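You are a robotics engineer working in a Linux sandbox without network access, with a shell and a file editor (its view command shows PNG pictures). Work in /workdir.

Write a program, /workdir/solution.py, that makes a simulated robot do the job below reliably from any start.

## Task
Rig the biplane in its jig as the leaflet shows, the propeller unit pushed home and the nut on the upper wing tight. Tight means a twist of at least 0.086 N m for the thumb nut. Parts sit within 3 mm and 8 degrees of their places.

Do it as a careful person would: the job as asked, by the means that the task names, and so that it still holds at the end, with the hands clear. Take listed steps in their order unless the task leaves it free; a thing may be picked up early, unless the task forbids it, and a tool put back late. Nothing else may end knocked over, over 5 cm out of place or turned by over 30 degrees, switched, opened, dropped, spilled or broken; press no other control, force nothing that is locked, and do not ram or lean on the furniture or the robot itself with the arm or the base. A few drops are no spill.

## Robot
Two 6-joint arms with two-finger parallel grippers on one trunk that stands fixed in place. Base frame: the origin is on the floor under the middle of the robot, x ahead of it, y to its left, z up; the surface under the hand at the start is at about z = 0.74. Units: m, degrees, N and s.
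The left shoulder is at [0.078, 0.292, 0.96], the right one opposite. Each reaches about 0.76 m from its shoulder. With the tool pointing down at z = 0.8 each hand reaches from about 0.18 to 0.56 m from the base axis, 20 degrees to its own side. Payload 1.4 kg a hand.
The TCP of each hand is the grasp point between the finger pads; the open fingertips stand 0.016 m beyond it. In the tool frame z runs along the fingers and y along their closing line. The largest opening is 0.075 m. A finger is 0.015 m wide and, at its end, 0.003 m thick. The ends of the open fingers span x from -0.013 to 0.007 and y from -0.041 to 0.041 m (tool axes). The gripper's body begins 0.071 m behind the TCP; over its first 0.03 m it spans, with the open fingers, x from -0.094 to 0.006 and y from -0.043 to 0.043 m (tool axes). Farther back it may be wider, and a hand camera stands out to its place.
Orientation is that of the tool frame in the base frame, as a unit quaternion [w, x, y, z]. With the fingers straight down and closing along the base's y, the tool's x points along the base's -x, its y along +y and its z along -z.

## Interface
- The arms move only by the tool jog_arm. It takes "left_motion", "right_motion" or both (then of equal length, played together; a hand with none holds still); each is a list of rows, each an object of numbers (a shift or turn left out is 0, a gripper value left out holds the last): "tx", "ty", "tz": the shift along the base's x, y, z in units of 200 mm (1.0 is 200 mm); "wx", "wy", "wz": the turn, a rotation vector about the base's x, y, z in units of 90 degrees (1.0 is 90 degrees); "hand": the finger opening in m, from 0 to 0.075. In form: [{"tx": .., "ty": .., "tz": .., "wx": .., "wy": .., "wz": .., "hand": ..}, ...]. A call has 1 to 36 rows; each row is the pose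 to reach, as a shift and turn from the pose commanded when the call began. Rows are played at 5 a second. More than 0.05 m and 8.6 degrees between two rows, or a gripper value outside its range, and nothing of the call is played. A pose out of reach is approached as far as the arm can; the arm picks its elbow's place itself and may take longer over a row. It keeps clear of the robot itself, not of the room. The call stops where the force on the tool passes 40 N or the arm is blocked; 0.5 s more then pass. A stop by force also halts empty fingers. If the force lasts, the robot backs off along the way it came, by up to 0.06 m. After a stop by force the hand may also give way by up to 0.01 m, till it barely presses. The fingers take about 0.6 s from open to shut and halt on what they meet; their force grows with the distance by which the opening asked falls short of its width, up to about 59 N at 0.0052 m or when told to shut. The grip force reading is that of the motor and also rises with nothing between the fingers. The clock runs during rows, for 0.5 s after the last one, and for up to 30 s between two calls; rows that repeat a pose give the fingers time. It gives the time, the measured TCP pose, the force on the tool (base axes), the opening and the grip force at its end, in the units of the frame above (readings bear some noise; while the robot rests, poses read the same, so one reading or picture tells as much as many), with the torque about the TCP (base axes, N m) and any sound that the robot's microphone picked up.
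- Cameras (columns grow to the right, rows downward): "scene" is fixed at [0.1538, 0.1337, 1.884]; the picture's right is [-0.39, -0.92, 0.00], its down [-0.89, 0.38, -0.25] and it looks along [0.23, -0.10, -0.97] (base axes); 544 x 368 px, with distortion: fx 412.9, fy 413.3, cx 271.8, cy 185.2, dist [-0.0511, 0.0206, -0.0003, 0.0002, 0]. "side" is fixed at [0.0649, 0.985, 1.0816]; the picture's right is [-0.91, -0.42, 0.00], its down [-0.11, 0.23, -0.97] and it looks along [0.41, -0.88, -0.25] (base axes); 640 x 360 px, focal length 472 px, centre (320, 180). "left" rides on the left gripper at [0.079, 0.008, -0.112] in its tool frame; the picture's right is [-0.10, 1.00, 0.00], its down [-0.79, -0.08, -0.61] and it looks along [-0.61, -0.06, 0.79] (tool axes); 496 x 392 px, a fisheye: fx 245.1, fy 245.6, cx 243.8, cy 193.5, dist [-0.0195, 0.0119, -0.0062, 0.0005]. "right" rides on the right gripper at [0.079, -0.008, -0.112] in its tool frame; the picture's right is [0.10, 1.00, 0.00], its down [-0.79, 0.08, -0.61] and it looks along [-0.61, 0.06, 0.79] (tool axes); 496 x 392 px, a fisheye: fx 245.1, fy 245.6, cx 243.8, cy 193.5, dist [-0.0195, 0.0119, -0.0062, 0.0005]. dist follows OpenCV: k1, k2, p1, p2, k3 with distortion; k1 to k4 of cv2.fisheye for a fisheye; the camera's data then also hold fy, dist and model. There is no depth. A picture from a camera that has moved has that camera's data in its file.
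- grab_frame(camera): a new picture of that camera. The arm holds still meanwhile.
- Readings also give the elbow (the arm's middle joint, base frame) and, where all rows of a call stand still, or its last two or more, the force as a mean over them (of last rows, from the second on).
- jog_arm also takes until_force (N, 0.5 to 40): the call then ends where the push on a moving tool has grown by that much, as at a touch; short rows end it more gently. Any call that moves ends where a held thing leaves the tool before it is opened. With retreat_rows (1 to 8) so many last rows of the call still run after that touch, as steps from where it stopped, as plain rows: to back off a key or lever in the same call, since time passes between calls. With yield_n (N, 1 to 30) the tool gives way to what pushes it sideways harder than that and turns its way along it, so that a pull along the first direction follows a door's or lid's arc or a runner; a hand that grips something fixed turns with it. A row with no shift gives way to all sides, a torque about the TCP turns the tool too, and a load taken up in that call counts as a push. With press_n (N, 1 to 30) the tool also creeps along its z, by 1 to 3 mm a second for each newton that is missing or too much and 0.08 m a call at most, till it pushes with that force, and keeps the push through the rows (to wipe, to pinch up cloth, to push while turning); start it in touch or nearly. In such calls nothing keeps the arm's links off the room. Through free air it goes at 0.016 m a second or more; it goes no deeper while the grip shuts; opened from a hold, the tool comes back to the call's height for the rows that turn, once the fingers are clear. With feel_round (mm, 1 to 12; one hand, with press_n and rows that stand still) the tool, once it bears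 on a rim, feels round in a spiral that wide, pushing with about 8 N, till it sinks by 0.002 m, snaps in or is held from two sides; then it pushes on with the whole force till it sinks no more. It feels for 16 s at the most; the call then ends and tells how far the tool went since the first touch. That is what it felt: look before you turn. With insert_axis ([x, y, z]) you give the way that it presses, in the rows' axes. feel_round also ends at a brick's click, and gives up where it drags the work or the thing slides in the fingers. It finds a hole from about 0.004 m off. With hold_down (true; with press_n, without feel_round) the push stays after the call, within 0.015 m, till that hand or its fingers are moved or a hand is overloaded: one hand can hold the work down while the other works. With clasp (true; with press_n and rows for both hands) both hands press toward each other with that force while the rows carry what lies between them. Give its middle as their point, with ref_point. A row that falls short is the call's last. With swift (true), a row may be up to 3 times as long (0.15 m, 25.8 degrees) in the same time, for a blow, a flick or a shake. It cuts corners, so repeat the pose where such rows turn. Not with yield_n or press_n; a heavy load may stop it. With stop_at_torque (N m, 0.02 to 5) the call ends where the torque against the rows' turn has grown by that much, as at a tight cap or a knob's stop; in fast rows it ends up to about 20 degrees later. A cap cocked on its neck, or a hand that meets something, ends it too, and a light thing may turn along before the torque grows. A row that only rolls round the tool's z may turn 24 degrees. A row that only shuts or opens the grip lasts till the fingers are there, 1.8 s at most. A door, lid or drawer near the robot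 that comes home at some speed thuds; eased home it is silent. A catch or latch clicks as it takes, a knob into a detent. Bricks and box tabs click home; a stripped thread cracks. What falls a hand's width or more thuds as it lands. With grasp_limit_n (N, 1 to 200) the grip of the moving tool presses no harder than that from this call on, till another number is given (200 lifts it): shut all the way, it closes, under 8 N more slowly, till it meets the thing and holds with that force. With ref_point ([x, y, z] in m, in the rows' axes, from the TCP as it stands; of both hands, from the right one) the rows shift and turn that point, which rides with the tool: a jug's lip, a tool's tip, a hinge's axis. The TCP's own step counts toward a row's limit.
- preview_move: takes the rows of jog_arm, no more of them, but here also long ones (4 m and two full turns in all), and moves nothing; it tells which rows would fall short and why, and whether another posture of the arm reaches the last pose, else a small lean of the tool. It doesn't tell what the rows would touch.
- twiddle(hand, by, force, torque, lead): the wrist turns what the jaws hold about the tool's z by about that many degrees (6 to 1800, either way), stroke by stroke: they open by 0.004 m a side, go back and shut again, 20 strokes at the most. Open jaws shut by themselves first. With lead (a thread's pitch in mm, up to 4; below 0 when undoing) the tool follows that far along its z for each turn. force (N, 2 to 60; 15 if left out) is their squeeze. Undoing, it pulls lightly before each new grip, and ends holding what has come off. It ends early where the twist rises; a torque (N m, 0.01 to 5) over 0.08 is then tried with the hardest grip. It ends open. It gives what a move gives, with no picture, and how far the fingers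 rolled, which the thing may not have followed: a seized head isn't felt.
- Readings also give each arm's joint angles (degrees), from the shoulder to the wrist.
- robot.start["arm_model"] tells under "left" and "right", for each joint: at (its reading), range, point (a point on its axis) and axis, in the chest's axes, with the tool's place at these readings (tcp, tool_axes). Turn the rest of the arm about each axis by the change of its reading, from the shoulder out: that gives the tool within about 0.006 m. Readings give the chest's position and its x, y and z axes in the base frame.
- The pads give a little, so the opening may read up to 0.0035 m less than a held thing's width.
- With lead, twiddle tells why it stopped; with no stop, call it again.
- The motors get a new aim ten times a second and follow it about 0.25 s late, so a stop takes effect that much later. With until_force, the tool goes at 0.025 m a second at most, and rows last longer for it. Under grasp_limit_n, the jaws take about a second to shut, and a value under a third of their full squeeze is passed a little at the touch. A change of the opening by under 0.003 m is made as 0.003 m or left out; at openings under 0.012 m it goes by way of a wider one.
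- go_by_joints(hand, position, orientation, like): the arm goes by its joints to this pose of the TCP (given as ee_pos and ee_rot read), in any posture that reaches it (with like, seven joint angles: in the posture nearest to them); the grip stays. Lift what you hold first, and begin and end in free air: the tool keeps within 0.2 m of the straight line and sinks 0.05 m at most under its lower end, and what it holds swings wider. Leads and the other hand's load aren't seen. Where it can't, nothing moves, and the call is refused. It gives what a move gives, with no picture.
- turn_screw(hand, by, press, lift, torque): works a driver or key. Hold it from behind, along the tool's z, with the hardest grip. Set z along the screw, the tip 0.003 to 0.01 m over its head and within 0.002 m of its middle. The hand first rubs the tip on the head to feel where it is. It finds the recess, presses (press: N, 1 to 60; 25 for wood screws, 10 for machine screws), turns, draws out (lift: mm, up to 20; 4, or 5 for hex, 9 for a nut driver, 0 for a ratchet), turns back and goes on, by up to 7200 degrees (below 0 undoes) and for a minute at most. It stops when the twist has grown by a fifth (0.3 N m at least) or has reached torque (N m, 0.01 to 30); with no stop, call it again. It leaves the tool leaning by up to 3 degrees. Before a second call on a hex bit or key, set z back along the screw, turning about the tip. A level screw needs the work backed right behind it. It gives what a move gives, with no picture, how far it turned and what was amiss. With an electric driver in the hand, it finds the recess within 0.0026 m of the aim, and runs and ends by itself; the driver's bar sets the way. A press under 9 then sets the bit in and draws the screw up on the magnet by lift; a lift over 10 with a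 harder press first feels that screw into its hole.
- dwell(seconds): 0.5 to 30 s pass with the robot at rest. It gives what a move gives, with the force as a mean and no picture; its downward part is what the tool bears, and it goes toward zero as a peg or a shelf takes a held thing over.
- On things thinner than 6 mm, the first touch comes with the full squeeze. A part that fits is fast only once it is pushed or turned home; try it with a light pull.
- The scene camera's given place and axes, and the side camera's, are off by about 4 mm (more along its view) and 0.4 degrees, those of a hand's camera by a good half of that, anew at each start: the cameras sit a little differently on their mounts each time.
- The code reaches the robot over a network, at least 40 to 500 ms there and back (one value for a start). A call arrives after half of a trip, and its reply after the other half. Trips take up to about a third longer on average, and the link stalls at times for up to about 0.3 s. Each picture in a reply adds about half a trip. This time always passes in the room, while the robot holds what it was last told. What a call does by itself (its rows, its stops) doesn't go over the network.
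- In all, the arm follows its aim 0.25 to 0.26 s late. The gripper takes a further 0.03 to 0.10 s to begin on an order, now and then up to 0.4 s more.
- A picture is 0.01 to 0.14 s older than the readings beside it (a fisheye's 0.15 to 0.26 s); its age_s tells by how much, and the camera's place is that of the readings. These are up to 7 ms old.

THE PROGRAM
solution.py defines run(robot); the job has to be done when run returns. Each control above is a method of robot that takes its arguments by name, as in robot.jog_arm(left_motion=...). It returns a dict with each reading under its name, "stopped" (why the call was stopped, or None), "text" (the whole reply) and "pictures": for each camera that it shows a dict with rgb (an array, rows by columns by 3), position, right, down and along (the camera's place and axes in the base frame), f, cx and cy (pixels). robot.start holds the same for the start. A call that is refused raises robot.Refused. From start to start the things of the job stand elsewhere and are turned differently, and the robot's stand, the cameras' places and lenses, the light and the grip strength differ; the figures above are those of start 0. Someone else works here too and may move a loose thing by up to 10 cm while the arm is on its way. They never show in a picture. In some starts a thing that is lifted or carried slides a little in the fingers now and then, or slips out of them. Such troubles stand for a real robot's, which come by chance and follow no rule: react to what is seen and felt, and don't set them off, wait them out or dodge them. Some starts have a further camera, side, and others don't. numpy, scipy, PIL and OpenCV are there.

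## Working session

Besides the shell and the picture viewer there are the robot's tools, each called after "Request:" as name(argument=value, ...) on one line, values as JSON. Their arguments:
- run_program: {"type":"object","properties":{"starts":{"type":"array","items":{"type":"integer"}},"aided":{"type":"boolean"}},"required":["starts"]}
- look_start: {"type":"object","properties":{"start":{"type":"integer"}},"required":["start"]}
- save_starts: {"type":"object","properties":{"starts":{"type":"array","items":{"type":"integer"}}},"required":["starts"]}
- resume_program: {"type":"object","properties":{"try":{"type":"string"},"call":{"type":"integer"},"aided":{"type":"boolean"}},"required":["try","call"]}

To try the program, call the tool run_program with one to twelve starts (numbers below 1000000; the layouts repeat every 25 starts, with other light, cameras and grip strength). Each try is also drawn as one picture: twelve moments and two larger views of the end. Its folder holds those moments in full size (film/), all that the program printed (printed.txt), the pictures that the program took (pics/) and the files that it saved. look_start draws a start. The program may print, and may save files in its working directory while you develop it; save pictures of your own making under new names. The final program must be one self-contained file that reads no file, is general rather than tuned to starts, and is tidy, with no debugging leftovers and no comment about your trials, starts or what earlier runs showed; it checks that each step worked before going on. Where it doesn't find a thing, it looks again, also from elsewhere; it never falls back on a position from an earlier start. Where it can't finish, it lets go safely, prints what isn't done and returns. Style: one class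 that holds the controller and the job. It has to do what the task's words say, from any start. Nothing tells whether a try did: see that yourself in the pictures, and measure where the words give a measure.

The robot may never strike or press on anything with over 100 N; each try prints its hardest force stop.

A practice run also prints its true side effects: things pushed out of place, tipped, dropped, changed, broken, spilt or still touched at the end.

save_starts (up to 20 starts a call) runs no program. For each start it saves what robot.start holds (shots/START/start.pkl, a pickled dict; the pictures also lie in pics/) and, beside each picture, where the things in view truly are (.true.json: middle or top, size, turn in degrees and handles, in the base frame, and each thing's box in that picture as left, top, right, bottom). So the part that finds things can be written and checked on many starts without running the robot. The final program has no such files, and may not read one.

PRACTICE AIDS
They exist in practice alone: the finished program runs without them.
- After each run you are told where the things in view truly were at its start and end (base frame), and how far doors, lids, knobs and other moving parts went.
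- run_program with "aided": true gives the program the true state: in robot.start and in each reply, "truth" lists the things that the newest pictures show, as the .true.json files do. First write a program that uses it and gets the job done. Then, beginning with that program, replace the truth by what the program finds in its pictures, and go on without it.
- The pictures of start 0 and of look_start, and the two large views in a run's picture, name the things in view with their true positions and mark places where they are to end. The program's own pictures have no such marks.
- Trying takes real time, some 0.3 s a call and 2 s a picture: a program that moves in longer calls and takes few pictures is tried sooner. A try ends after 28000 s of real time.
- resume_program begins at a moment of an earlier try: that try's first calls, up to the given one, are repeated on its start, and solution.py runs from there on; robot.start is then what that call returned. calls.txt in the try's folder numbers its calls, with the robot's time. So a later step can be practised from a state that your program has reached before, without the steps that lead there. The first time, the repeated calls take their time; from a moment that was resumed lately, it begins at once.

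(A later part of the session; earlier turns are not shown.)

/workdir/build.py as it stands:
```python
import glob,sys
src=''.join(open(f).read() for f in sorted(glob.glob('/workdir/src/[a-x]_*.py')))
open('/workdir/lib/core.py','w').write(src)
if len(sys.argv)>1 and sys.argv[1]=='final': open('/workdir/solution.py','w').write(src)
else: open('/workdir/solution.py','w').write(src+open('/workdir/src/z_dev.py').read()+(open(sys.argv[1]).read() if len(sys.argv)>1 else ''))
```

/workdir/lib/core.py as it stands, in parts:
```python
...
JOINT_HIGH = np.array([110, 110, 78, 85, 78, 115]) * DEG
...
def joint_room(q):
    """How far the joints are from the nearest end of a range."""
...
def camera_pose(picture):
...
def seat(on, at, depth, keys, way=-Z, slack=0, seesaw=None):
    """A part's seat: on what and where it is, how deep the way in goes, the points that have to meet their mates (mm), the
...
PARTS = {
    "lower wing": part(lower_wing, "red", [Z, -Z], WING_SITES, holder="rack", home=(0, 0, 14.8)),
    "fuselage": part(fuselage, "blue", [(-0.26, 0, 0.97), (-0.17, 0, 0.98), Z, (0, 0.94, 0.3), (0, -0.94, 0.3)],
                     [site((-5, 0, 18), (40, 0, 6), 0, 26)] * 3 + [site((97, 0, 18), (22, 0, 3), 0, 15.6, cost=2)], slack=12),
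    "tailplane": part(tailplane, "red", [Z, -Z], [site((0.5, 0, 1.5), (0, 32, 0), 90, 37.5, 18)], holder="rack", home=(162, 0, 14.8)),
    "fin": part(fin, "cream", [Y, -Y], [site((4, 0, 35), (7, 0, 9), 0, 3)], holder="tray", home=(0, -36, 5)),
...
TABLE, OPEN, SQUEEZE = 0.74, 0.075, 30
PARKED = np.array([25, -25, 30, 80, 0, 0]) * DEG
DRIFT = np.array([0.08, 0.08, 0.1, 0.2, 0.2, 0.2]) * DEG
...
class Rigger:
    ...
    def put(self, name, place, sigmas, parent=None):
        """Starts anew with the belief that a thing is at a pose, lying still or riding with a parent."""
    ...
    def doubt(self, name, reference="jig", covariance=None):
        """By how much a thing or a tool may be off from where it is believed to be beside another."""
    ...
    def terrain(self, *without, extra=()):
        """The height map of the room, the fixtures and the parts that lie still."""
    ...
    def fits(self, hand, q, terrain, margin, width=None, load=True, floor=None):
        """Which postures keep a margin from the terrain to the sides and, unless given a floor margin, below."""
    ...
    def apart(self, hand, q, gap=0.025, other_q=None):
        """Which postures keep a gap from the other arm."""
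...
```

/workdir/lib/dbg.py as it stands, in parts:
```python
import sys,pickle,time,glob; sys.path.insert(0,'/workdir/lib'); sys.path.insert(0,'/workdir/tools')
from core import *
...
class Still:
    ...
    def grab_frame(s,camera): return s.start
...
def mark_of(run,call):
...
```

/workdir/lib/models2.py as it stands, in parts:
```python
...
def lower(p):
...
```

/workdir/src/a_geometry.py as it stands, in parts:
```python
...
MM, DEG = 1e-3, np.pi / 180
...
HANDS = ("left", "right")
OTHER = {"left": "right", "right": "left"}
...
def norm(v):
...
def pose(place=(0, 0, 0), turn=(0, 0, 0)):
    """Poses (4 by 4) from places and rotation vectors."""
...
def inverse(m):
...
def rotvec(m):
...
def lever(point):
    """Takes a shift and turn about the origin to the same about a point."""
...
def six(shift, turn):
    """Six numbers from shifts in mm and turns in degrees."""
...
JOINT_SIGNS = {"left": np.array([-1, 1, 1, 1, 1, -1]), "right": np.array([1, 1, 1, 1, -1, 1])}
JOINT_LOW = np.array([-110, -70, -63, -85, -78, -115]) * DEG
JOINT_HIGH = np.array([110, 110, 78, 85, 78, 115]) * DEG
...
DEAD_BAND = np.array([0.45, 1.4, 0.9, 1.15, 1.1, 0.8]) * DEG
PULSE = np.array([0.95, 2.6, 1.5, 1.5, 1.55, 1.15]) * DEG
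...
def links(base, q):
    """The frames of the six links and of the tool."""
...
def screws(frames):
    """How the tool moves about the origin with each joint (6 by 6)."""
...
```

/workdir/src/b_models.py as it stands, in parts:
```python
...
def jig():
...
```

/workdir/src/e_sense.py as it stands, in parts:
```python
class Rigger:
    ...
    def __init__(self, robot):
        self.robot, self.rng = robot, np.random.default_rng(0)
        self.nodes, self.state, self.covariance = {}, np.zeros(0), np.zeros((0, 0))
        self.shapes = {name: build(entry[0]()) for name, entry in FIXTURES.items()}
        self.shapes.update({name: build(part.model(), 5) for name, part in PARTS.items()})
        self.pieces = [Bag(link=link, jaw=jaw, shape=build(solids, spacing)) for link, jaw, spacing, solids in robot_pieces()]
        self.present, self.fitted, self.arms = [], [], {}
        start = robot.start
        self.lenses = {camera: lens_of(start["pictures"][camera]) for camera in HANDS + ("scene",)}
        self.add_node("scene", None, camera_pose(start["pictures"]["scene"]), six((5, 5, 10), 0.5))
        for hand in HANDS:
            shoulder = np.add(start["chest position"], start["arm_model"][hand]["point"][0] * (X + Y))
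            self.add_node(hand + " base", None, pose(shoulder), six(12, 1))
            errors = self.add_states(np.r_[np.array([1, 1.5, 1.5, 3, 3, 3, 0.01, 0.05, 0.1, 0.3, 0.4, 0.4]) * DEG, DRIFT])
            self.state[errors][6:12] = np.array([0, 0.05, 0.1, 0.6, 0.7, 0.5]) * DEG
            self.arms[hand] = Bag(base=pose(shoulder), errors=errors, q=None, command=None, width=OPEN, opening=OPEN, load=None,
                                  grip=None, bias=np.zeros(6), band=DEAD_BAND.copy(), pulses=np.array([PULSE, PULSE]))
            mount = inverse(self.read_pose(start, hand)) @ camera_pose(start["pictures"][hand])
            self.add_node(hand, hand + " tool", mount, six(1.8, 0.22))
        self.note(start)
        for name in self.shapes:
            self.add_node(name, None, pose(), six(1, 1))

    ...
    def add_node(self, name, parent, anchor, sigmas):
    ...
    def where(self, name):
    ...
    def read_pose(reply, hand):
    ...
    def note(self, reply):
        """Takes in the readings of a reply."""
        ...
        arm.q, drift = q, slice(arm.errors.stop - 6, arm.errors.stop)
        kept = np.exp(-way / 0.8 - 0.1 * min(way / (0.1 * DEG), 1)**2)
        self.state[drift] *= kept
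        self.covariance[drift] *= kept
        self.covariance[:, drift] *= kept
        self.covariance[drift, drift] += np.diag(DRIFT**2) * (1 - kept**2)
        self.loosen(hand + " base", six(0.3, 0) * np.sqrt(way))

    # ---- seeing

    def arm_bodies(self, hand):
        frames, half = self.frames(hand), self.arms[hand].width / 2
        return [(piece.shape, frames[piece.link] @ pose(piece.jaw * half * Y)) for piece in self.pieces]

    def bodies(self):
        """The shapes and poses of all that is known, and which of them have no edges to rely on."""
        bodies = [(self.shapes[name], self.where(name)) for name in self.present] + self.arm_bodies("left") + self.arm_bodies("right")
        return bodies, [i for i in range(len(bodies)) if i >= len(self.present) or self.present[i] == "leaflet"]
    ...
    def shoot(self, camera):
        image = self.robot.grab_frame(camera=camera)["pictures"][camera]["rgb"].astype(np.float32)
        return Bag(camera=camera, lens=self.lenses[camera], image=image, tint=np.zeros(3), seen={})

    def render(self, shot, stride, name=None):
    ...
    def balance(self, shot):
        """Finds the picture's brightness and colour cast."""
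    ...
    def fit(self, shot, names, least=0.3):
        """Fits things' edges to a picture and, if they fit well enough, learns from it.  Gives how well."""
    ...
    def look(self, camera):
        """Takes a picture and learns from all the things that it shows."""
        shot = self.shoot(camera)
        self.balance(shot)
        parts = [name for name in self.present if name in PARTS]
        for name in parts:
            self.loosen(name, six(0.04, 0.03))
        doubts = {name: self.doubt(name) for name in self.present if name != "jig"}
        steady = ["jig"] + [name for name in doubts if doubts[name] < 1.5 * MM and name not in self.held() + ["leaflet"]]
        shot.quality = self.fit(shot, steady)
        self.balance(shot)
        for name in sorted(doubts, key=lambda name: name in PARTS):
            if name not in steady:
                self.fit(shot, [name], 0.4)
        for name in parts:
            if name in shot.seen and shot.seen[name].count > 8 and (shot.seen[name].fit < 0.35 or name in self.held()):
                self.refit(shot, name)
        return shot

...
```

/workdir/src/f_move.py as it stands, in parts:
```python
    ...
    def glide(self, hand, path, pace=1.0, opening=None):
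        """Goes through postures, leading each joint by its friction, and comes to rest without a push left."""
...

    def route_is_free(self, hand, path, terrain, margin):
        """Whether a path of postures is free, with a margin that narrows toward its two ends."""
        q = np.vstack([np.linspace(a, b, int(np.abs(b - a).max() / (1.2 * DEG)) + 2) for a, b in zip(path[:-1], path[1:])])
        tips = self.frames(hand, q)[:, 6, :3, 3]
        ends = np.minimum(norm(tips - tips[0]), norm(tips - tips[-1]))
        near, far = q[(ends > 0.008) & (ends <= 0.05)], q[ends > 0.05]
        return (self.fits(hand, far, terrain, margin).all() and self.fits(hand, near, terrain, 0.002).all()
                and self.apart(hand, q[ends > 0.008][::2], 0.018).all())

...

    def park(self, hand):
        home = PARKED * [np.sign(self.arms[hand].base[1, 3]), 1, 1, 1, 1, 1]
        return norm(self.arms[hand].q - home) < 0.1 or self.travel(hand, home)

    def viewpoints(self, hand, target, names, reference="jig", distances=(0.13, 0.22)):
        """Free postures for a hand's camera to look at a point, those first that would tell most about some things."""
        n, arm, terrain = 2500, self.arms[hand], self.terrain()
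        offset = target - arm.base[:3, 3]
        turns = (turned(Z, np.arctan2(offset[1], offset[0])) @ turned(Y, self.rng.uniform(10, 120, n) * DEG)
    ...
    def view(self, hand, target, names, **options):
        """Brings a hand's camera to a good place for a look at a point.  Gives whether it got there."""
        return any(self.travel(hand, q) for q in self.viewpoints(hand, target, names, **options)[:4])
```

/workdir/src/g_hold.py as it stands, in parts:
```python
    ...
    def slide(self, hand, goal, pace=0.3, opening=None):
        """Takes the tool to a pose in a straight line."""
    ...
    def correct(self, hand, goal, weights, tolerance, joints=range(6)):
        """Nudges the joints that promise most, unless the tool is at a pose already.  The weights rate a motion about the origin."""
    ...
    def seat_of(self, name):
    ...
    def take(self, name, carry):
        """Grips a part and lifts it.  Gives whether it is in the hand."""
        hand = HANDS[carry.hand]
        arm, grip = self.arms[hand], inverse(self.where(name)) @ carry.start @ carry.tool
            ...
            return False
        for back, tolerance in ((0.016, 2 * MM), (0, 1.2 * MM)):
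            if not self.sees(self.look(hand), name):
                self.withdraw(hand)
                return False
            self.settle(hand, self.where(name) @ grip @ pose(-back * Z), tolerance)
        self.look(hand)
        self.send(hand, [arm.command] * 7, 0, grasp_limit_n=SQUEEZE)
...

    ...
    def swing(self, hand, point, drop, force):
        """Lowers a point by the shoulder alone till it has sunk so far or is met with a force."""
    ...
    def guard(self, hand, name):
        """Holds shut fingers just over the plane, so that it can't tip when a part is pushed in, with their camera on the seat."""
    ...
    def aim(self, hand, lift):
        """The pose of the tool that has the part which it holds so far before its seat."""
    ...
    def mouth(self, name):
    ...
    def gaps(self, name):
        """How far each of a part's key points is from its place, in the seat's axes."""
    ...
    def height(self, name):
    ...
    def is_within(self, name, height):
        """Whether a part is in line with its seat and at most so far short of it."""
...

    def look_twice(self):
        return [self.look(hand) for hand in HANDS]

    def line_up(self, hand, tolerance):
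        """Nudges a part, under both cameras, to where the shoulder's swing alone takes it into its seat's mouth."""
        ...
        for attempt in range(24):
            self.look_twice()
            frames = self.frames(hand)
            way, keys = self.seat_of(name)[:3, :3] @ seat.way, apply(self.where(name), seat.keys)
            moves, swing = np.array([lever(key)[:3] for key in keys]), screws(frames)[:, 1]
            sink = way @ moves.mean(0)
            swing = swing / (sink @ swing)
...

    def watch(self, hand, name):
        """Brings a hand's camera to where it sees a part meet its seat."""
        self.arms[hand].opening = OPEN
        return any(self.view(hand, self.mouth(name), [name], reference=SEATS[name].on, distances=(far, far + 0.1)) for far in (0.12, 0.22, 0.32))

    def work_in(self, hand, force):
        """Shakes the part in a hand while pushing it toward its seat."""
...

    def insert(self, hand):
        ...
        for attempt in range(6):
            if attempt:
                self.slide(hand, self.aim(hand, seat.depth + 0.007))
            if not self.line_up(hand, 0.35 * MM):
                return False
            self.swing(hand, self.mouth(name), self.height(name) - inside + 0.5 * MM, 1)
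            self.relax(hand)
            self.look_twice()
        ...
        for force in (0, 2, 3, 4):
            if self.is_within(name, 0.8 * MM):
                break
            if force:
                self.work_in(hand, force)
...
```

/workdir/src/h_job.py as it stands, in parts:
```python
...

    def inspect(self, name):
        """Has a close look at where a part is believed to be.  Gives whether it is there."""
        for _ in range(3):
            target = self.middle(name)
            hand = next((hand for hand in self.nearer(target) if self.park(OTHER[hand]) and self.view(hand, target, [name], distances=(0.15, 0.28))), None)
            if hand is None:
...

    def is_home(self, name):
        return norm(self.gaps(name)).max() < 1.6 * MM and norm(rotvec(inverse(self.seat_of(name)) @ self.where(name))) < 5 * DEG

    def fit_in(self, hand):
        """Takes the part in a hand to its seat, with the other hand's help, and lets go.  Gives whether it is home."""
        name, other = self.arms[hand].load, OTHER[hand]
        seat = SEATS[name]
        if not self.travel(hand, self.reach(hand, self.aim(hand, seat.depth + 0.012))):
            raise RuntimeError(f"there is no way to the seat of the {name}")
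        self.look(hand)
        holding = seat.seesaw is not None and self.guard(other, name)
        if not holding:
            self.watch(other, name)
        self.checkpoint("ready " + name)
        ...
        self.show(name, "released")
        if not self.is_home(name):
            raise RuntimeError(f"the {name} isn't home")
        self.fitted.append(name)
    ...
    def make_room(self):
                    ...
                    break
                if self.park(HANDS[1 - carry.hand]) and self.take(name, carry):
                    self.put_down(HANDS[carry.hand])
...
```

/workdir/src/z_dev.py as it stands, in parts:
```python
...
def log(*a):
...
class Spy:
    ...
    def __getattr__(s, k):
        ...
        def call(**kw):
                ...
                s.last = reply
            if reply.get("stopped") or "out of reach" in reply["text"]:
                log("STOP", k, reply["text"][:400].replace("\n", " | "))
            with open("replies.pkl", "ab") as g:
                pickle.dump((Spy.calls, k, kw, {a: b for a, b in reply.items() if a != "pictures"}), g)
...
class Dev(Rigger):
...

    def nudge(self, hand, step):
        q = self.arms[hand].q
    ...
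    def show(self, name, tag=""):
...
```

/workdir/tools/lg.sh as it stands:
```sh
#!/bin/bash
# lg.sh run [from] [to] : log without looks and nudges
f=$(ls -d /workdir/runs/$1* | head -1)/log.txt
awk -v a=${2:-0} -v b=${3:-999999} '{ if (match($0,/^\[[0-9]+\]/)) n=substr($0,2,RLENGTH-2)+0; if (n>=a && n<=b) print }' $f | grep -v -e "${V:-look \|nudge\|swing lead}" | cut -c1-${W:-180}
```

```bash
cd /workdir
python3 - <<'E'
import re
def sub(f,a,b,n=1):
    s=open(f).read(); assert s.count(a)>=1,(f,a); open(f,'w').write(s.replace(a,b) if n==0 else s.replace(a,b,n))
sub('src/a_geometry.py','[-110, -70, -63,','[-110, -70, -57,')
sub('src/e_sense.py','''            self.arms[hand] = Bag(base=pose(shoulder), errors=errors, q=None, command=None, width=OPEN, opening=OPEN, load=None,
                                  grip=None, bias=np.zeros(6), band=DEAD_BAND.copy(), pulses=np.array([PULSE, PULSE]))
            mount = inverse(self.read_pose(start, hand)) @ camera_pose(start["pictures"][hand])
            self.add_node(hand, hand + " tool", mount, six(1.8, 0.22))
''','''            self.arms[hand] = Bag(base=pose(shoulder), errors=errors, q=None, command=None, width=OPEN, opening=OPEN, load=None,
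                                  grip=None, bias=np.zeros(6), band=DEAD_BAND.copy(), pulses=np.array([PULSE, PULSE]))
            mount = inverse(self.read_pose(start, hand)) @ camera_pose(start["pictures"][hand])
            self.add_node(hand, hand + " tool", mount, six(1.8, 0.22))
''')
sub('src/e_sense.py','''        image = self.robot.grab_frame(camera=camera)["pictures"][camera]["rgb"].astype(np.float32)
        return Bag(camera=camera, lens=self.lenses[camera], image=image, tint=np.zeros(3), seen={})
''','''        """Takes a picture; again, with new readings, if the arm has crept on since the last ones."""
        for _ in range(3):
            picture, arm = self.robot.grab_frame(camera=camera)["pictures"][camera], self.arms.get(camera)
            if not arm or norm((links(arm.base, arm.q)[6] @ self.nodes[camera].anchor)[:3, 3] - picture["position"]) < 1.7 * MM:
                break
            self.note(self.robot.dwell(seconds=0.5))
        return Bag(camera=camera, lens=self.lenses[camera], image=picture["rgb"].astype(np.float32), tint=np.zeros(3), seen={})
''')
sub('src/e_sense.py','''        shot.quality = self.fit(shot, steady)
        self.balance(shot)
''','''        shot.quality = self.fit(shot, steady, 0.35)
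        if shot.quality is not None and shot.quality < 0.35 and camera in HANDS:
            self.jolt(camera, 3)
            shot.quality = self.fit(shot, steady)
        self.balance(shot)
''')
sub('src/e_sense.py','''    # ---- seeing
''','''    def jolt(self, hand, size):
        """Allows for an arm having given way."""
        drift = slice(self.arms[hand].errors.stop - 6, self.arms[hand].errors.stop)
        self.covariance[drift, drift] += np.diag(size * DRIFT)**2

    # ---- seeing
''')
sub('src/g_hold.py','''    def look_twice(self):
        return [self.look(hand) for hand in HANDS]
''','''    def is_home(self, name):
        return norm(self.gaps(name)).max() < 1.8 * MM and norm(rotvec(inverse(self.seat_of(name)) @ self.where(name))) < 6 * DEG

    def is_level(self):
        """Whether the plane rests in its jig."""
        return all(self.is_home(name) for name in self.fitted[:2])

    def holds(self, hand):
        return self.arms[hand].width > self.arms[hand].grip.width - 1.2 * MM

    def look_twice(self, hand):
        return [self.look(hand), self.look(OTHER[hand])]
''')
sub('src/h_job.py','''    def is_home(self, name):
        return norm(self.gaps(name)).max() < 1.6 * MM and norm(rotvec(inverse(self.seat_of(name)) @ self.where(name))) < 5 * DEG

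''','')
sub('src/g_hold.py','self.look_twice()','self.look_twice(hand)',0)
sub('src/h_job.py','self.look_twice()','self.look_twice(hand)',0)
sub('src/g_hold.py','''            self.look_twice(hand)
            frames = self.frames(hand)
            way, keys''','''            self.look_twice(hand)
            if not self.holds(hand) or not self.is_level():
                return False
            frames = self.frames(hand)
            way, keys''')
sub('src/g_hold.py','''            moves, swing = np.array([lever(key)[:3] for key in keys]), screws(frames)[:, 1]
''','''            moves, swing = np.array([lever(key)[:3] for key in keys]), screws(frames)[:, 1] if seat.way[2] else np.r_[way, 0, 0, 0]
''')
sub('src/g_hold.py','''            if attempt:
                self.slide(hand, self.aim(hand, seat.depth + 0.007))
            if not self.line_up(hand, 0.35 * MM):
                return False
''','''            if attempt:
                self.slide(hand, self.aim(hand, seat.depth + 0.007))
            if not self.line_up(hand, 0.35 * MM):
                continue
''')
sub('src/g_hold.py','''            if self.is_within(name, 0.8 * MM):
                break
            if force:''','''            if self.is_within(name, 0.8 * MM) or not self.is_level():
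                break
            if force:''')
sub('src/h_job.py','''        self.look(hand)
        holding = seat.seesaw is not None and self.guard(other, name)
        if not holding:
            self.watch(other, name)
''','''        self.look(hand)
        self.watch(other, name)
        holding = seat.seesaw is not None and self.look_twice(hand) and self.guard(other, name)
''')
E
cat > /tmp/x1.py <<'E'


class Trial(Dev):
    def insert(self, hand):
        if self.arms[hand].load == "propeller":
            self.look_twice(hand)
            raise RuntimeError("stop")
        return super().insert(hand)

    def trial(self, resumed):
        for hand in HANDS:
            if self.arms[hand].load:
                self.fit_in(hand)
        for name in PARTS:
            if name not in self.fitted:
                self.mount(name)
E
echo "021_start9 193" > resume.txt; python3 build.py /tmp/x1.py; python3 -c "import solution"
```

```text
(no output)
```

Request:
resume_program(try="021_start9", call=193)

```text
start 9: the program ran to its end; ended at 489 s after 59 calls; force stops 0; side effects: none; picture: runs/023_start9/film.png
truly, at the start (base frame, m): lower wing middle [0.395, 0.27, 0.76], turned -90.0 degrees; upper wing middle [0.477, 0.27, 0.757], turned -90.0 degrees; tailplane middle [0.557, 0.27, 0.756], turned -90.0 degrees; fuselage middle [0.547, 0.071, 0.775], turned -98.0 degrees; wing strut middle [0.537, -0.364, 0.775], turned -90.0 degrees; wing strut middle [0.537, -0.4, 0.775], turned -90.0 degrees; wing pylon middle [0.615, -0.305, 0.751], turned -146.0 degrees; tail fin middle [0.542, -0.436, 0.77], turned -90.0 degrees; propeller unit middle [0.411, -0.4, 0.771], turned -90.0 degrees; thumb nut middle [0.56, -0.174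, 0.746], turned 9.0 degrees; mailing box lid flap middle [0.3, -0.581, 0.741], turned to 0.0 degrees (shut 90.0, open 0.0); mailing box left lid wing middle [0.191, -0.671, 0.741], turned to 0.0 degrees (shut 90.0, open 0.0); mailing box lid middle [0.3, -0.673, 0.741], turned to 0.0 degrees (shut 90.0, open 0.0); mailing box right lid wing middle [0.409, -0.671, 0.741], turned to 0.0 degrees (shut 90.0, open 0.0); mailing box left back ear middle [0.181, -0.771, 0.741], turned to 0.0 degrees (shut 90.0, open 0.0); mailing box back wall middle [0.3, -0.77, 0.741], turned to -0.0 degrees (shut 90.0, open 0.0)
truly, at the end (base frame, m): lower wing middle [0.465, -0.035, 0.79], turned -90.0 degrees; upper wing middle [0.477, 0.27, 0.757], turned -90.0 degrees; tailplane middle [0.58, -0.035, 0.814], turned -90.0 degrees; fuselage middle [0.503, -0.035, 0.802], turned -90.0 degrees; wing strut middle [0.537, -0.364, 0.775], turned -90.0 degrees; wing strut middle [0.537, -0.4, 0.775], turned -90.0 degrees; wing pylon middle [0.615, -0.305, 0.751], turned -146.0 degrees; tail fin middle [0.585, -0.035, 0.829], turned -90.0 degrees; propeller unit middle [0.411, -0.4, 0.771], turned -90.0 degrees; thumb nut middle [0.56, -0.174, 0.746], turned 9.0 degrees; biplane leaflet middle [0.722, -0.015, 0.885], turned -90.0 degrees
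truly, parts that move: mailing box lid flap turns from 90 (shut) to 0 (open) degrees: 0 at the start, 0 to 0 on the way, 0 at the end; mailing box left lid wing turns from 90 (shut) to 0 (open) degrees: 0 at the start, 0 to 0 on the way, 0 at the end; mailing box lid turns from 90 (shut) to 0 (open) degrees: 0 at the start, 0 to 0 on the way, 0 at the end; mailing box right lid wing turns from 90 (shut) to 0 (open) degrees: 0 at the start, 0 to 0 on the way, 0 at the end; mailing box left back ear turns from 90 (shut) to 0 (open) degrees: 0 at the start, 0 to 0 on the way, 0 at the end; mailing box back wall turns from 90 (shut) to 0 (open) degrees: -0 at the start, -0 to -0 on the way, -0 at the end; pendant lamp rocker turns from -7 (shut) to 7 (open) degrees: 7 at the start, 7 to 7 on the way, 7 at the end; ceiling lamp rocker turns from -7 (shut) to 7 (open) degrees: 7 at the start, 7 to 7 on the way, 7 at the end
e 1834, in fit_in
    raise RuntimeError(f"the {name} isn't home")
RuntimeError: the fin isn't home
```

```bash
cd /workdir; V='nudge\|swing lead' tools/lg.sh 023 | grep -v "^\[[0-9]*\] look left q 0.[5-9][0-9] [a-zA-Z0-9/. ]*XX" | cut -c1-150 | head -90
```

```text
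[198] look right q 0.64 jig 74/0.47 LW 32/0.19 tai 5/0.37 fin 55/0.84 LS 18/0.72 RS 30/0.69 fus 78/0.47 pro 35/0.59 pyl 16/0.77 nut 11/0.32
[198] plan fin right  0.6 lean 35 37 at [ 3.38  0.   35.8 ] 2.8s
[200] refit nut 0.18 -> 0.46 [-0.85  0.6   1.83 -2.08 -0.42  0.11]
[200] look right q 0.71 jig 15/0.59 fin 24/0.83 LS 49/0.63 RS 51/0.68 pro 30/0.68 pyl 16/0.76 nut 16/0.46
[203] settle right True [-0.29  0.27 -1.91  0.13  0.19 -0.07] in 3
[204] look right q 0.74 jig 12/0.64 fin 19/0.76 LS 51/0.67 RS 53/0.67 pro 35/0.68 pyl 15/0.74 nut 15/0.56
[205] settle right True [-0.24 -0.33 -1.08 -0.18  0.15  0.1 ] in 1
[206] look right q 0.72 jig 8/0.59 fin 20/0.69 LS 55/0.64 RS 50/0.62 pro 29/0.59 pyl 13/0.74 nut 17/0.51
[209] look right q 0.72 jig 10/0.61 LS 52/0.61 RS 52/0.66 pro 6/0.31 pyl 15/0.76 fin 12/0.89 nut 13/0.43
[209] take fin True width 2.4 force 29.0 off plan [ 0.48 -0.22 -0.47 -0.06 -0.31  0.47]
[209] MARK taken fin clock 419.2
[211] look right q 0.76 jig 61/0.76 LW 7/0.86 tai 44/0.71 fus 45/0.75 pyl 16/0.75 nut 30/0.41
[214] look right q 0.75 jig 60/0.79 LW 6/0.85 tai 44/0.72 fus 45/0.71 pyl 16/0.76 nut 31/0.39
[215] look left q 0.64 jig 91/0.63 LW 82/0.50 tai 26/0.78 RS 4/0.62 fus 99/0.68 pyl 11/0.80 fin 18/0.75
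[215] guard 243 [1.05 1.09 1.1 ] [2.89 2.03 2.11]
[218] refit nut 0.31 -> 0.51 [-1.68  0.12 -1.45  1.81  1.52 -0.15]
[218] look left q 0.59 jig 110/0.61 LW 75/0.48 tai 21/0.44 fus 200/0.60 pyl 5/0.76 nut 16/0.51
[219] settle left True [-0.39 -0.8   0.31 -0.24 -0.04 -0.14] in 1
[220] look left q 0.59 jig 114/0.63 LW 59/0.52 tai 19/0.51 fus 204/0.57 pyl 7/0.81 nut 12/0.49
[222] settle left True [-0.88 -0.64 -0.    0.39 -0.23 -0.35] in 2
[222] guarding at [-35.19   0.46  28.  ] lean [-19.95 -56.02   0.  ] [ 0.88  0.64  0.   -0.39  0.23  0.35]
[222] MARK ready fin clock 456.6
[223] look right q 0.73 jig 60/0.78 LW 5/0.85 tai 47/0.73 fus 46/0.75 pyl 16/0.75 nut 31/0.51
[224] look left q 0.59 jig 112/0.64 LW 56/0.50 tai 19/0.61 fus 197/0.55 pyl 9/0.80
[224]     miss 7.62 gaps [-4.72  2.77 26.29 -4.72  3.07 25.99] rot [0.3  1.4  1.44] doubt 0.88
[226] look right q 0.72 jig 58/0.79 tai 37/0.62 fus 44/0.78 pyl 16/0.75 nut 31/0.50 fin 4/0.79
[227] look left q 0.60 jig 111/0.66 LW 56/0.53 tai 18/0.61 fus 197/0.56 pyl 8/0.80
[227]     miss 0.54 gaps [ 1.25  1.33 18.57  1.25  1.31 18.69] rot [ 0.33 -0.56 -0.05] doubt 0.85
[229] look right q 0.70 jig 59/0.77 tai 30/0.62 fus 47/0.73 pyl 15/0.75 nut 31/0.50 fin 4/0.55
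[230] look left q 0.59 jig 111/0.63 LW 56/0.52 tai 18/0.67 fus 199/0.55 pyl 8/0.81
[230]     miss 0.47 gaps [ 0.75  0.94 17.17  0.75  0.93 17.27] rot [ 0.25 -0.46 -0.07] doubt 0.83
[232] look right q 0.71 jig 58/0.77 tai 32/0.63 fus 46/0.76 pyl 15/0.75 nut 31/0.49 fin 4/0.75
[233] look left q 0.60 jig 111/0.64 LW 56/0.53 tai 18/0.58 fus 198/0.56 pyl 8/0.82
[233]     miss 0.12 gaps [ 1.18  0.78 17.38  1.18  0.7  17.52] rot [ 0.26 -0.66 -0.36] doubt 0.83
[239] look right q 0.73 jig 59/0.77 LW 5/0.87 tai 27/0.68 fus 47/0.77 pyl 15/0.75 nut 30/0.51 fin 5/0.84
[240] look left q 0.59 jig 111/0.63 LW 56/0.52 tai 18/0.64 fus 199/0.55 pyl 8/0.81 fin 3/0.68
[240]     swung gaps [ 0.14  0.13 10.04  0.14 -0.01 10.06] rot [-0.25 -0.08 -0.7 ] doubt 0.78
[243] look right q 0.68 jig 59/0.72 LW 8/0.81 tai 28/0.72 fus 60/0.63 pyl 15/0.74 nut 31/0.48 fin 5/0.82
[244] look left q 0.58 jig 112/0.62 LW 56/0.52 tai 18/0.65 fus 198/0.52 pyl 8/0.83 fin 5/0.57
[244]     shaken gaps [ 0.21 -0.75  2.96  0.21 -0.84  2.87] rot [-0.8   0.43 -0.44] doubt 0.73
[246] look right q 0.67 jig 59/0.76 LW 9/0.81 tai 29/0.73 fus 69/0.55 pyl 13/0.78 nut 31/0.49 fin 5/0.84
[247] look left q 0.55 jig 110/0.62 LW 55/0.49 tai 18/0.70 fus 198/0.47 pyl 8/0.82 fin 3/0.66
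[247]     lowered gaps [ 0.85 -0.26 -1.39  0.85 -0.38 -1.33] rot [-0.44 -0.29 -0.57] doubt 0.71
[247] MARK inserted fin clock 481.9
[251] look right q 0.70 jig 58/0.77 LW 40/0.77 tai 25/0.56 fus 66/0.67 pyl 13/0.79 nut 29/0.47 fin 4/0.85
[252] look left q 0.60 jig 110/0.63 LW 78/0.51 tai 18/0.41 fin 5/0.71 fus 200/0.61 nut 19/0.50
[252]     released gaps [ 1.21 -0.29 -1.33  1.21 -0.36 -1.33] rot [-0.6  -0.01 -0.3 ] doubt 1.12
[252] Traceback (most recent call last):
  File "solution.py", line 2021, in run
    r.work() if not hasattr(r, "trial") else r.trial(resumed)
                                             ~~~~~~~^^^^^^^^^
  File "solution.py", line 2041, in trial
    self.mount(name)
    ~~~~~~~~~~^^^^^^
  File "solution.py", line 1854, in mount
    if self.fit_in(hand):
       ~~~~~~~~~~~^^^^^^
  File "solution.py", line 1834, in fit_in
    raise RuntimeError(f"the {name} isn't home")
RuntimeError: the fin isn't home

[252] MARK end clock 488.5
```

```bash
cd /workdir; cat > tools/ed.py <<'E'
def sub(f,a,b,n=1):
    f='/workdir/src/'+f if '/' not in f else f
    s=open(f).read(); assert s.count(a)>=1,(f,a); assert n==0 or s.count(a)==1,('many',f,a); open(f,'w').write(s.replace(a,b))
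def cut(f,a,b,new):
    """replace from the start of a up to (not including) b"""
    f='/workdir/src/'+f if '/' not in f else f
    s=open(f).read(); i=s.index(a); j=len(s) if b is None else s.index(b,i+1); open(f,'w').write(s[:i]+new+s[j:])
E
python3 - <<'E'
import sys; sys.path.insert(0,'/workdir/tools')
from ed import *
sub('g_hold.py','''    def is_home(self, name):
        return norm(self.gaps(name)).max() < 1.8 * MM and''','''    def is_home(self, name, tolerance=1.8 * MM):
        return norm(self.gaps(name)).max() < tolerance and''')
sub('h_job.py','''        if not self.is_home(name):
            raise''','''        if not self.is_home(name) and not (self.inspect(name) and self.is_home(name, 2.3 * MM)):
            raise''')
sub('h_job.py','''    def inspect(self, name):
        """Has a close look at where a part is believed to be.  Gives whether it is there."""
''','''    def inspect(self, name):
        """Has a close look at where a part is believed to be.  Gives whether it is there."""
''')
sub('f_move.py','''        """Brings a hand's camera to a good place for a look at a point.  Gives whether it got there."""
''','''        """Brings a hand's camera to a good place for a look at a point.  Gives whether it got there."""
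        self.arms[hand].opening = OPEN if self.arms[hand].load is None else 0
''')
sub('g_hold.py','''        self.arms[hand].opening = OPEN
        return any(self.view''','''        return any(self.view''')
sub('g_hold.py','''            self.swing(hand, self.mouth(name), self.height(name) - inside + 0.5 * MM, 1)
''','''            if seat.way[2]:
                self.swing(hand, self.mouth(name), self.height(name) - inside + 0.5 * MM, 1)
            else:
                self.edge_on(hand, inside - 0.5 * MM)
''')
sub('g_hold.py','''    def work_in(self, hand, force):''','''    def edge_on(self, hand, height):
        """Nudges the part in a hand straight on till it is only so far short of its seat."""
        name = self.arms[hand].load
        weights = np.diag([1, 1, 1, 0.012, 0.012, 0.012]) @ lever(self.mouth(name))
        for _ in range(8):
            if self.height(name) > height:
                self.correct(hand, self.aim(hand, max(self.height(name) - 1.8 * MM, height - 0.5 * MM)), weights, 0, (0, 2, 3, 4, 5))
                self.show(name, "edging")

    def work_in(self, hand, force):''')
sub('g_hold.py','''        else:
            return False
        for force in (0, 2, 3, 4):''','''        else:
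            return False
        self.checkpoint("entered " + name)
        for force in (0, 2, 3, 4):''')
sub('z_dev.py','''            if reply.get("stopped") or''','''            if "sound" in reply["text"].lower() or "heard" in reply["text"].lower():
                log("SOUND", [line for line in reply["text"].split("\\n") if "sound" in line.lower() or "heard" in line.lower()])
            if reply.get("stopped") or''')
sub('z_dev.py','''log("STOP", k, reply["text"][:400].replace("\\n", " | "))''','''log("STOP", k, reply["stopped"] or "out of reach")''')
E
cat > /tmp/x1.py <<'E'


class Trial(Dev):
    def checkpoint(self, label):
        super().checkpoint(label)
        if label == "entered propeller":
            raise RuntimeError("stop")

    def trial(self, resumed):
        if "fin" not in self.fitted:
            log(self.inspect("fin")); self.show("fin", "inspected")
            self.fitted.append("fin")
            self.put("fin", self.where("fin"), six(0.2, 0.3), "fuselage")
            self.checkpoint("fitted fin")
        for hand in HANDS:
            if self.arms[hand].load:
                self.fit_in(hand)
        for name in PARTS:
            if name not in self.fitted:
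                self.mount(name)
E
echo "023_start9 252" > resume.txt; python3 build.py /tmp/x1.py; python3 -c "import solution"
```

```text
(no output)
```

Request:
resume_program(try="023_start9", call=252)

```text
start 9: the program ran to its end; ended at 542 s after 8 calls; force stops 0; side effects: none; picture: runs/024_start9/film.png
truly, at the start (base frame, m): lower wing middle [0.395, 0.27, 0.76], turned -90.0 degrees; upper wing middle [0.477, 0.27, 0.757], turned -90.0 degrees; tailplane middle [0.557, 0.27, 0.756], turned -90.0 degrees; fuselage middle [0.547, 0.071, 0.775], turned -98.0 degrees; wing strut middle [0.537, -0.364, 0.775], turned -90.0 degrees; wing strut middle [0.537, -0.4, 0.775], turned -90.0 degrees; wing pylon middle [0.615, -0.305, 0.751], turned -146.0 degrees; tail fin middle [0.542, -0.436, 0.77], turned -90.0 degrees; propeller unit middle [0.411, -0.4, 0.771], turned -90.0 degrees; thumb nut middle [0.56, -0.174, 0.746], turned 9.0 degrees; mailing box lid flap middle [0.3, -0.581, 0.741], turned to 0.0 degrees (shut 90.0, open 0.0); mailing box left lid wing middle [0.191, -0.671, 0.741], turned to 0.0 degrees (shut 90.0, open 0.0); mailing box lid middle [0.3, -0.673, 0.741], turned to 0.0 degrees (shut 90.0, open 0.0); mailing box right lid wing middle [0.409, -0.671, 0.741], turned to 0.0 degrees (shut 90.0, open 0.0); mailing box left back ear middle [0.181, -0.771, 0.741], turned to 0.0 degrees (shut 90.0, open 0.0); mailing box back wall middle [0.3, -0.77, 0.741], turned to -0.0 degrees (shut 90.0, open 0.0)
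truly, at the end (base frame, m): lower wing middle [0.465, -0.035, 0.79], turned -90.0 degrees; upper wing middle [0.477, 0.27, 0.757], turned -90.0 degrees; tailplane middle [0.58, -0.035, 0.814], turned -90.0 degrees; fuselage middle [0.503, -0.035, 0.802], turned -90.0 degrees; wing strut middle [0.537, -0.364, 0.775], turned -90.0 degrees; wing strut middle [0.537, -0.4, 0.775], turned -90.0 degrees; wing pylon middle [0.615, -0.305, 0.751], turned -146.0 degrees; tail fin middle [0.585, -0.035, 0.829], turned -90.0 degrees; propeller unit middle [0.411, -0.4, 0.771], turned -90.0 degrees; thumb nut middle [0.56, -0.174, 0.746], turned 9.0 degrees; biplane leaflet middle [0.722, -0.015, 0.885], turned -90.0 degrees
truly, parts that move: mailing box lid flap turns from 90 (shut) to 0 (open) degrees: 0 at the start, 0 to 0 on the way, 0 at the end; mailing box left lid wing turns from 90 (shut) to 0 (open) degrees: 0 at the start, 0 to 0 on the way, 0 at the end; mailing box lid turns from 90 (shut) to 0 (open) degrees: 0 at the start, 0 to 0 on the way, 0 at the end; mailing box right lid wing turns from 90 (shut) to 0 (open) degrees: 0 at the start, 0 to 0 on the way, 0 at the end; mailing box left back ear turns from 90 (shut) to 0 (open) degrees: 0 at the start, 0 to 0 on the way, 0 at the end; mailing box back wall turns from 90 (shut) to 0 (open) degrees: -0 at the start, -0 to -0 on the way, -0 at the end; pendant lamp rocker turns from -7 (shut) to 7 (open) degrees: 7 at the start, 7 to 7 on the way, 7 at the end; ceiling lamp rocker turns from -7 (shut) to 7 (open) degrees: 7 at the start, 7 to 7 on the way, 7 at the end
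raise RuntimeError(f"the {name} couldn't be fitted")
RuntimeError: the propeller couldn't be fitted
```

```bash
cd /workdir; tools/lg.sh 024 | cut -c1-150 | head -70
```

```text
[253] False
[253]     inspected gaps [ 1.21 -0.29 -1.33  1.21 -0.35 -1.33] rot [-0.6  -0.01 -0.3 ] doubt 1.14
[253] MARK fitted fin clock 489.0
[254] plan propeller right  1.8 lean 18 19 at [-11.86   0.     3.03] 4.2s
[255] plan propeller right  1.8 lean 23 23 at [-10.25   0.     2.61] 3.9s
[256] plan propeller right  1.8 lean 18 18 at [-11.53   0.     2.62] 4.0s
[257] plan propeller right  1.8 lean 23 22 at [-11.4    0.     2.97] 3.8s
[258] plan propeller right  1.8 lean 17 17 at [-11.54   0.     3.48] 3.9s
[259] plan propeller right  1.9 lean 23 22 at [-10.52   0.     3.29] 4.2s
[260] plan propeller right  1.8 lean 20 20 at [-11.92   0.     1.93] 4.0s
[260] Traceback (most recent call last):
  File "solution.py", line 2036, in run
    r.work() if not hasattr(r, "trial") else r.trial(resumed)
                                             ~~~~~~~^^^^^^^^^
  File "solution.py", line 2060, in trial
    self.mount(name)
    ~~~~~~~~~~^^^^^^
  File "solution.py", line 1869, in mount
    raise RuntimeError(f"the {name} couldn't be fitted")
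RuntimeError: the propeller couldn't be fitted

[260] MARK end clock 489.0
```

```bash
cd /workdir; cat > /tmp/d.py <<'E'
import sys; sys.path.insert(0,'/workdir/lib')
from dbg import *
r=mark_of('023',252); T=r.terrain()
for h in HANDS:
    a=r.arms[h]; print(h,a.q/DEG,a.width,a.opening,'room',joint_room(a.q)/DEG)
    back=np.array([0,-1,.2,.8,0,0])
    q=a.q+np.outer(np.arange(0,22,2),back)*DEG
    print(' room',joint_room(q)/DEG); print(' fits2',r.fits(h,q,T,.002)*1,' fits12',r.fits(h,q,T,.013)*1,'apart',r.apart(h,q,.018)*1,r.apart(h,q,.005)*1)
    home=PARKED*[np.sign(a.base[1,3]),1,1,1,1,1]; print(' home',r.fits(h,home[None],T,.014),r.apart(h,home[None],.018))
E
python3 /tmp/d.py
```

```text
left [-59.8   32.09  29.29 -28.    34.89  55.1 ] 0.0 0 room 43.11262880665246
 room [43.11 43.11 43.11 43.11 43.11 43.11 43.11 43.11 43.11 43.11 43.11]
 fits2 [1 1 1 1 1 1 1 1 1 1 1]  fits12 [0 0 1 1 1 1 1 1 1 1 1] apart [0 0 0 0 0 0 0 0 0 0 0] [1 0 0 0 0 0 0 0 0 1 1]
 home [ True] [ True]
right [ 30.42  55.48 -35.09  42.23 -18.09  27.3 ] 0.0184 0.019 room 21.913307408122055
 room [21.91 22.31 22.71 23.11 23.51 23.91 24.31 24.71 25.11 25.51 25.91]
 fits2 [1 1 1 1 1 1 1 1 1 1 1]  fits12 [0 0 1 1 1 1 1 1 1 1 1] apart [0 0 0 0 0 0 0 1 1 1 1] [0 0 0 0 0 1 1 1 1 1 1]
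 home [ True] [ True]
```

```bash
cd /workdir; python3 - <<'E'
import sys; sys.path.insert(0,'/workdir/tools')
from ed import *
cut('f_move.py','    def route_is_free(','    def park(','''    def route_is_free(self, hand, path, terrain, margin, care):
        """Whether a path of postures is free, with a margin that narrows toward its two ends, the more with less care."""
        q = np.vstack([np.linspace(a, b, int(np.abs(b - a).max() / (1.2 * DEG)) + 2) for a, b in zip(path[:-1], path[1:])])
        tips = self.frames(hand, q)[:, 6, :3, 3]
        ends = np.minimum(norm(tips - tips[0]), norm(tips - tips[-1]))
        near, far = q[(ends > 0.008 / care) & (ends <= 0.05)], q[ends > 0.05]
        return (self.fits(hand, far, terrain, margin * care).all() and self.fits(hand, near, terrain, 0.002 * care).all()
                and self.apart(hand, far[::2], 0.02 * care).all() and self.apart(hand, near[::2], 0.012 * care**2).all())

    def travel(self, hand, goal):
        """Goes to a posture by a free way.  Gives whether it got there."""
        terrain = self.terrain()
        start, margin = self.arms[hand].q, 0.012 + min(2 * self.doubt(hand + " tool"), 0.03)
        back, home = np.array([0, -1, 0.2, 0.8, 0, 0]), PARKED * [np.sign(self.arms[hand].base[1, 3]), 1, 1, 1, 1, 1]
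        for care, attempt in itertools.product((1, 0.5), range(70)):
            vias = []
            if attempt:
                wild = min(attempt / 30, 1.5) * (attempt > 4)
                for end in (start, goal):
                    via = end + back * DEG * (5 * attempt if attempt <= 4 else self.rng.uniform(4, 30)) + self.rng.normal(size=6) * 8 * DEG * wild
                    vias.append(np.clip(via, JOINT_LOW + 0.02, JOINT_HIGH - 0.02))
                if attempt > 20 and attempt % 2:
                    vias.insert(1, np.r_[np.mean(vias, 0)[0], home[1:4], np.mean(vias, 0)[4:]] + self.rng.normal(size=6) * 8 * DEG)
            if self.route_is_free(hand, [start] + vias + [goal], terrain, margin, care):
                return self.glide(hand, vias + [goal])
        return False

''')
sub('f_move.py','''        return norm(self.arms[hand].q - home) < 0.1 or self.travel(hand, home)
''','''        return norm(self.arms[hand].q - home) < 0.1 or self.travel(hand, home)

    def clear(self, hand):
        """Gets the other arm out of a hand's way, if need be after this one."""
        return self.park(OTHER[hand]) or self.park(hand) and self.park(OTHER[hand])
''')
s=open('/workdir/src/h_job.py').read()
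s=s.replace('self.park(OTHER[hand])','self.clear(hand)').replace('self.park(HANDS[1 - carry.hand])','self.clear(HANDS[carry.hand])')
open('/workdir/src/h_job.py','w').write(s)
sub('z_dev.py','''    def nudge(self, hand, step):''','''    def travel(self, hand, goal):
        t = time.process_time()
        done = super().travel(hand, goal)
        if not done or time.process_time() - t > 3:
            log("travel", hand, done, goal / DEG, "%.1fs" % (time.process_time() - t))
        return done

    def nudge(self, hand, step):''')
E
python3 build.py /tmp/x1.py; python3 -c "import solution"
```

```text
(no output)
```

Request:
resume_program(try="023_start9", call=252)

```text
start 9: the program ran to its end; ended at 637 s after 115 calls; force stops 0; side effects: biplane nose is still touched; picture: runs/025_start9/film.png
truly, at the start (base frame, m): lower wing middle [0.395, 0.27, 0.76], turned -90.0 degrees; upper wing middle [0.477, 0.27, 0.757], turned -90.0 degrees; tailplane middle [0.557, 0.27, 0.756], turned -90.0 degrees; fuselage middle [0.547, 0.071, 0.775], turned -98.0 degrees; wing strut middle [0.537, -0.364, 0.775], turned -90.0 degrees; wing strut middle [0.537, -0.4, 0.775], turned -90.0 degrees; wing pylon middle [0.615, -0.305, 0.751], turned -146.0 degrees; tail fin middle [0.542, -0.436, 0.77], turned -90.0 degrees; propeller unit middle [0.411, -0.4, 0.771], turned -90.0 degrees; thumb nut middle [0.56, -0.174, 0.746], turned 9.0 degrees; mailing box lid flap middle [0.3, -0.581, 0.741], turned to 0.0 degrees (shut 90.0, open 0.0); mailing box left lid wing middle [0.191, -0.671, 0.741], turned to 0.0 degrees (shut 90.0, open 0.0); mailing box lid middle [0.3, -0.673, 0.741], turned to 0.0 degrees (shut 90.0, open 0.0); mailing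 box right lid wing middle [0.409, -0.671, 0.741], turned to 0.0 degrees (shut 90.0, open 0.0); mailing box left back ear middle [0.181, -0.771, 0.741], turned to 0.0 degrees (shut 90.0, open 0.0); mailing box back wall middle [0.3, -0.77, 0.741], turned to -0.0 degrees (shut 90.0, open 0.0)
truly, at the end (base frame, m): lower wing middle [0.465, -0.035, 0.79], turned -90.0 degrees; upper wing middle [0.477, 0.27, 0.757], turned -90.0 degrees; tailplane middle [0.582, -0.035, 0.814], turned -90.0 degrees; fuselage middle [0.504, -0.035, 0.803], turned -90.0 degrees; wing strut middle [0.537, -0.364, 0.775], turned -90.0 degrees; wing strut middle [0.537, -0.4, 0.775], turned -90.0 degrees; wing pylon middle [0.615, -0.305, 0.751], turned -146.0 degrees; tail fin middle [0.586, -0.035, 0.828], turned -90.0 degrees; propeller unit middle [0.386, -0.036, 0.803], turned -90.0 degrees; thumb nut middle [0.56, -0.174, 0.746], turned 9.0 degrees; biplane leaflet middle [0.722, -0.015, 0.885], turned -90.0 degrees
truly, parts that move: mailing box lid flap turns from 90 (shut) to 0 (open) degrees: 0 at the start, 0 to 0 on the way, 0 at the end; mailing box left lid wing turns from 90 (shut) to 0 (open) degrees: 0 at the start, 0 to 0 on the way, 0 at the end; mailing box lid turns from 90 (shut) to 0 (open) degrees: 0 at the start, 0 to 0 on the way, 0 at the end; mailing box right lid wing turns from 90 (shut) to 0 (open) degrees: 0 at the start, 0 to 0 on the way, 0 at the end; mailing box left back ear turns from 90 (shut) to 0 (open) degrees: 0 at the start, 0 to 0 on the way, 0 at the end; mailing box back wall turns from 90 (shut) to 0 (open) degrees: -0 at the start, -0 to -0 on the way, -0 at the end; mailing box right back ear turns from 90 (shut) to 0 (open) degrees: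 0 at the start, 0 to 0 on the way, 0 at the end
^^
  File "solution.py", line 2058, in checkpoint
    raise RuntimeError("stop")
RuntimeError: stop
```

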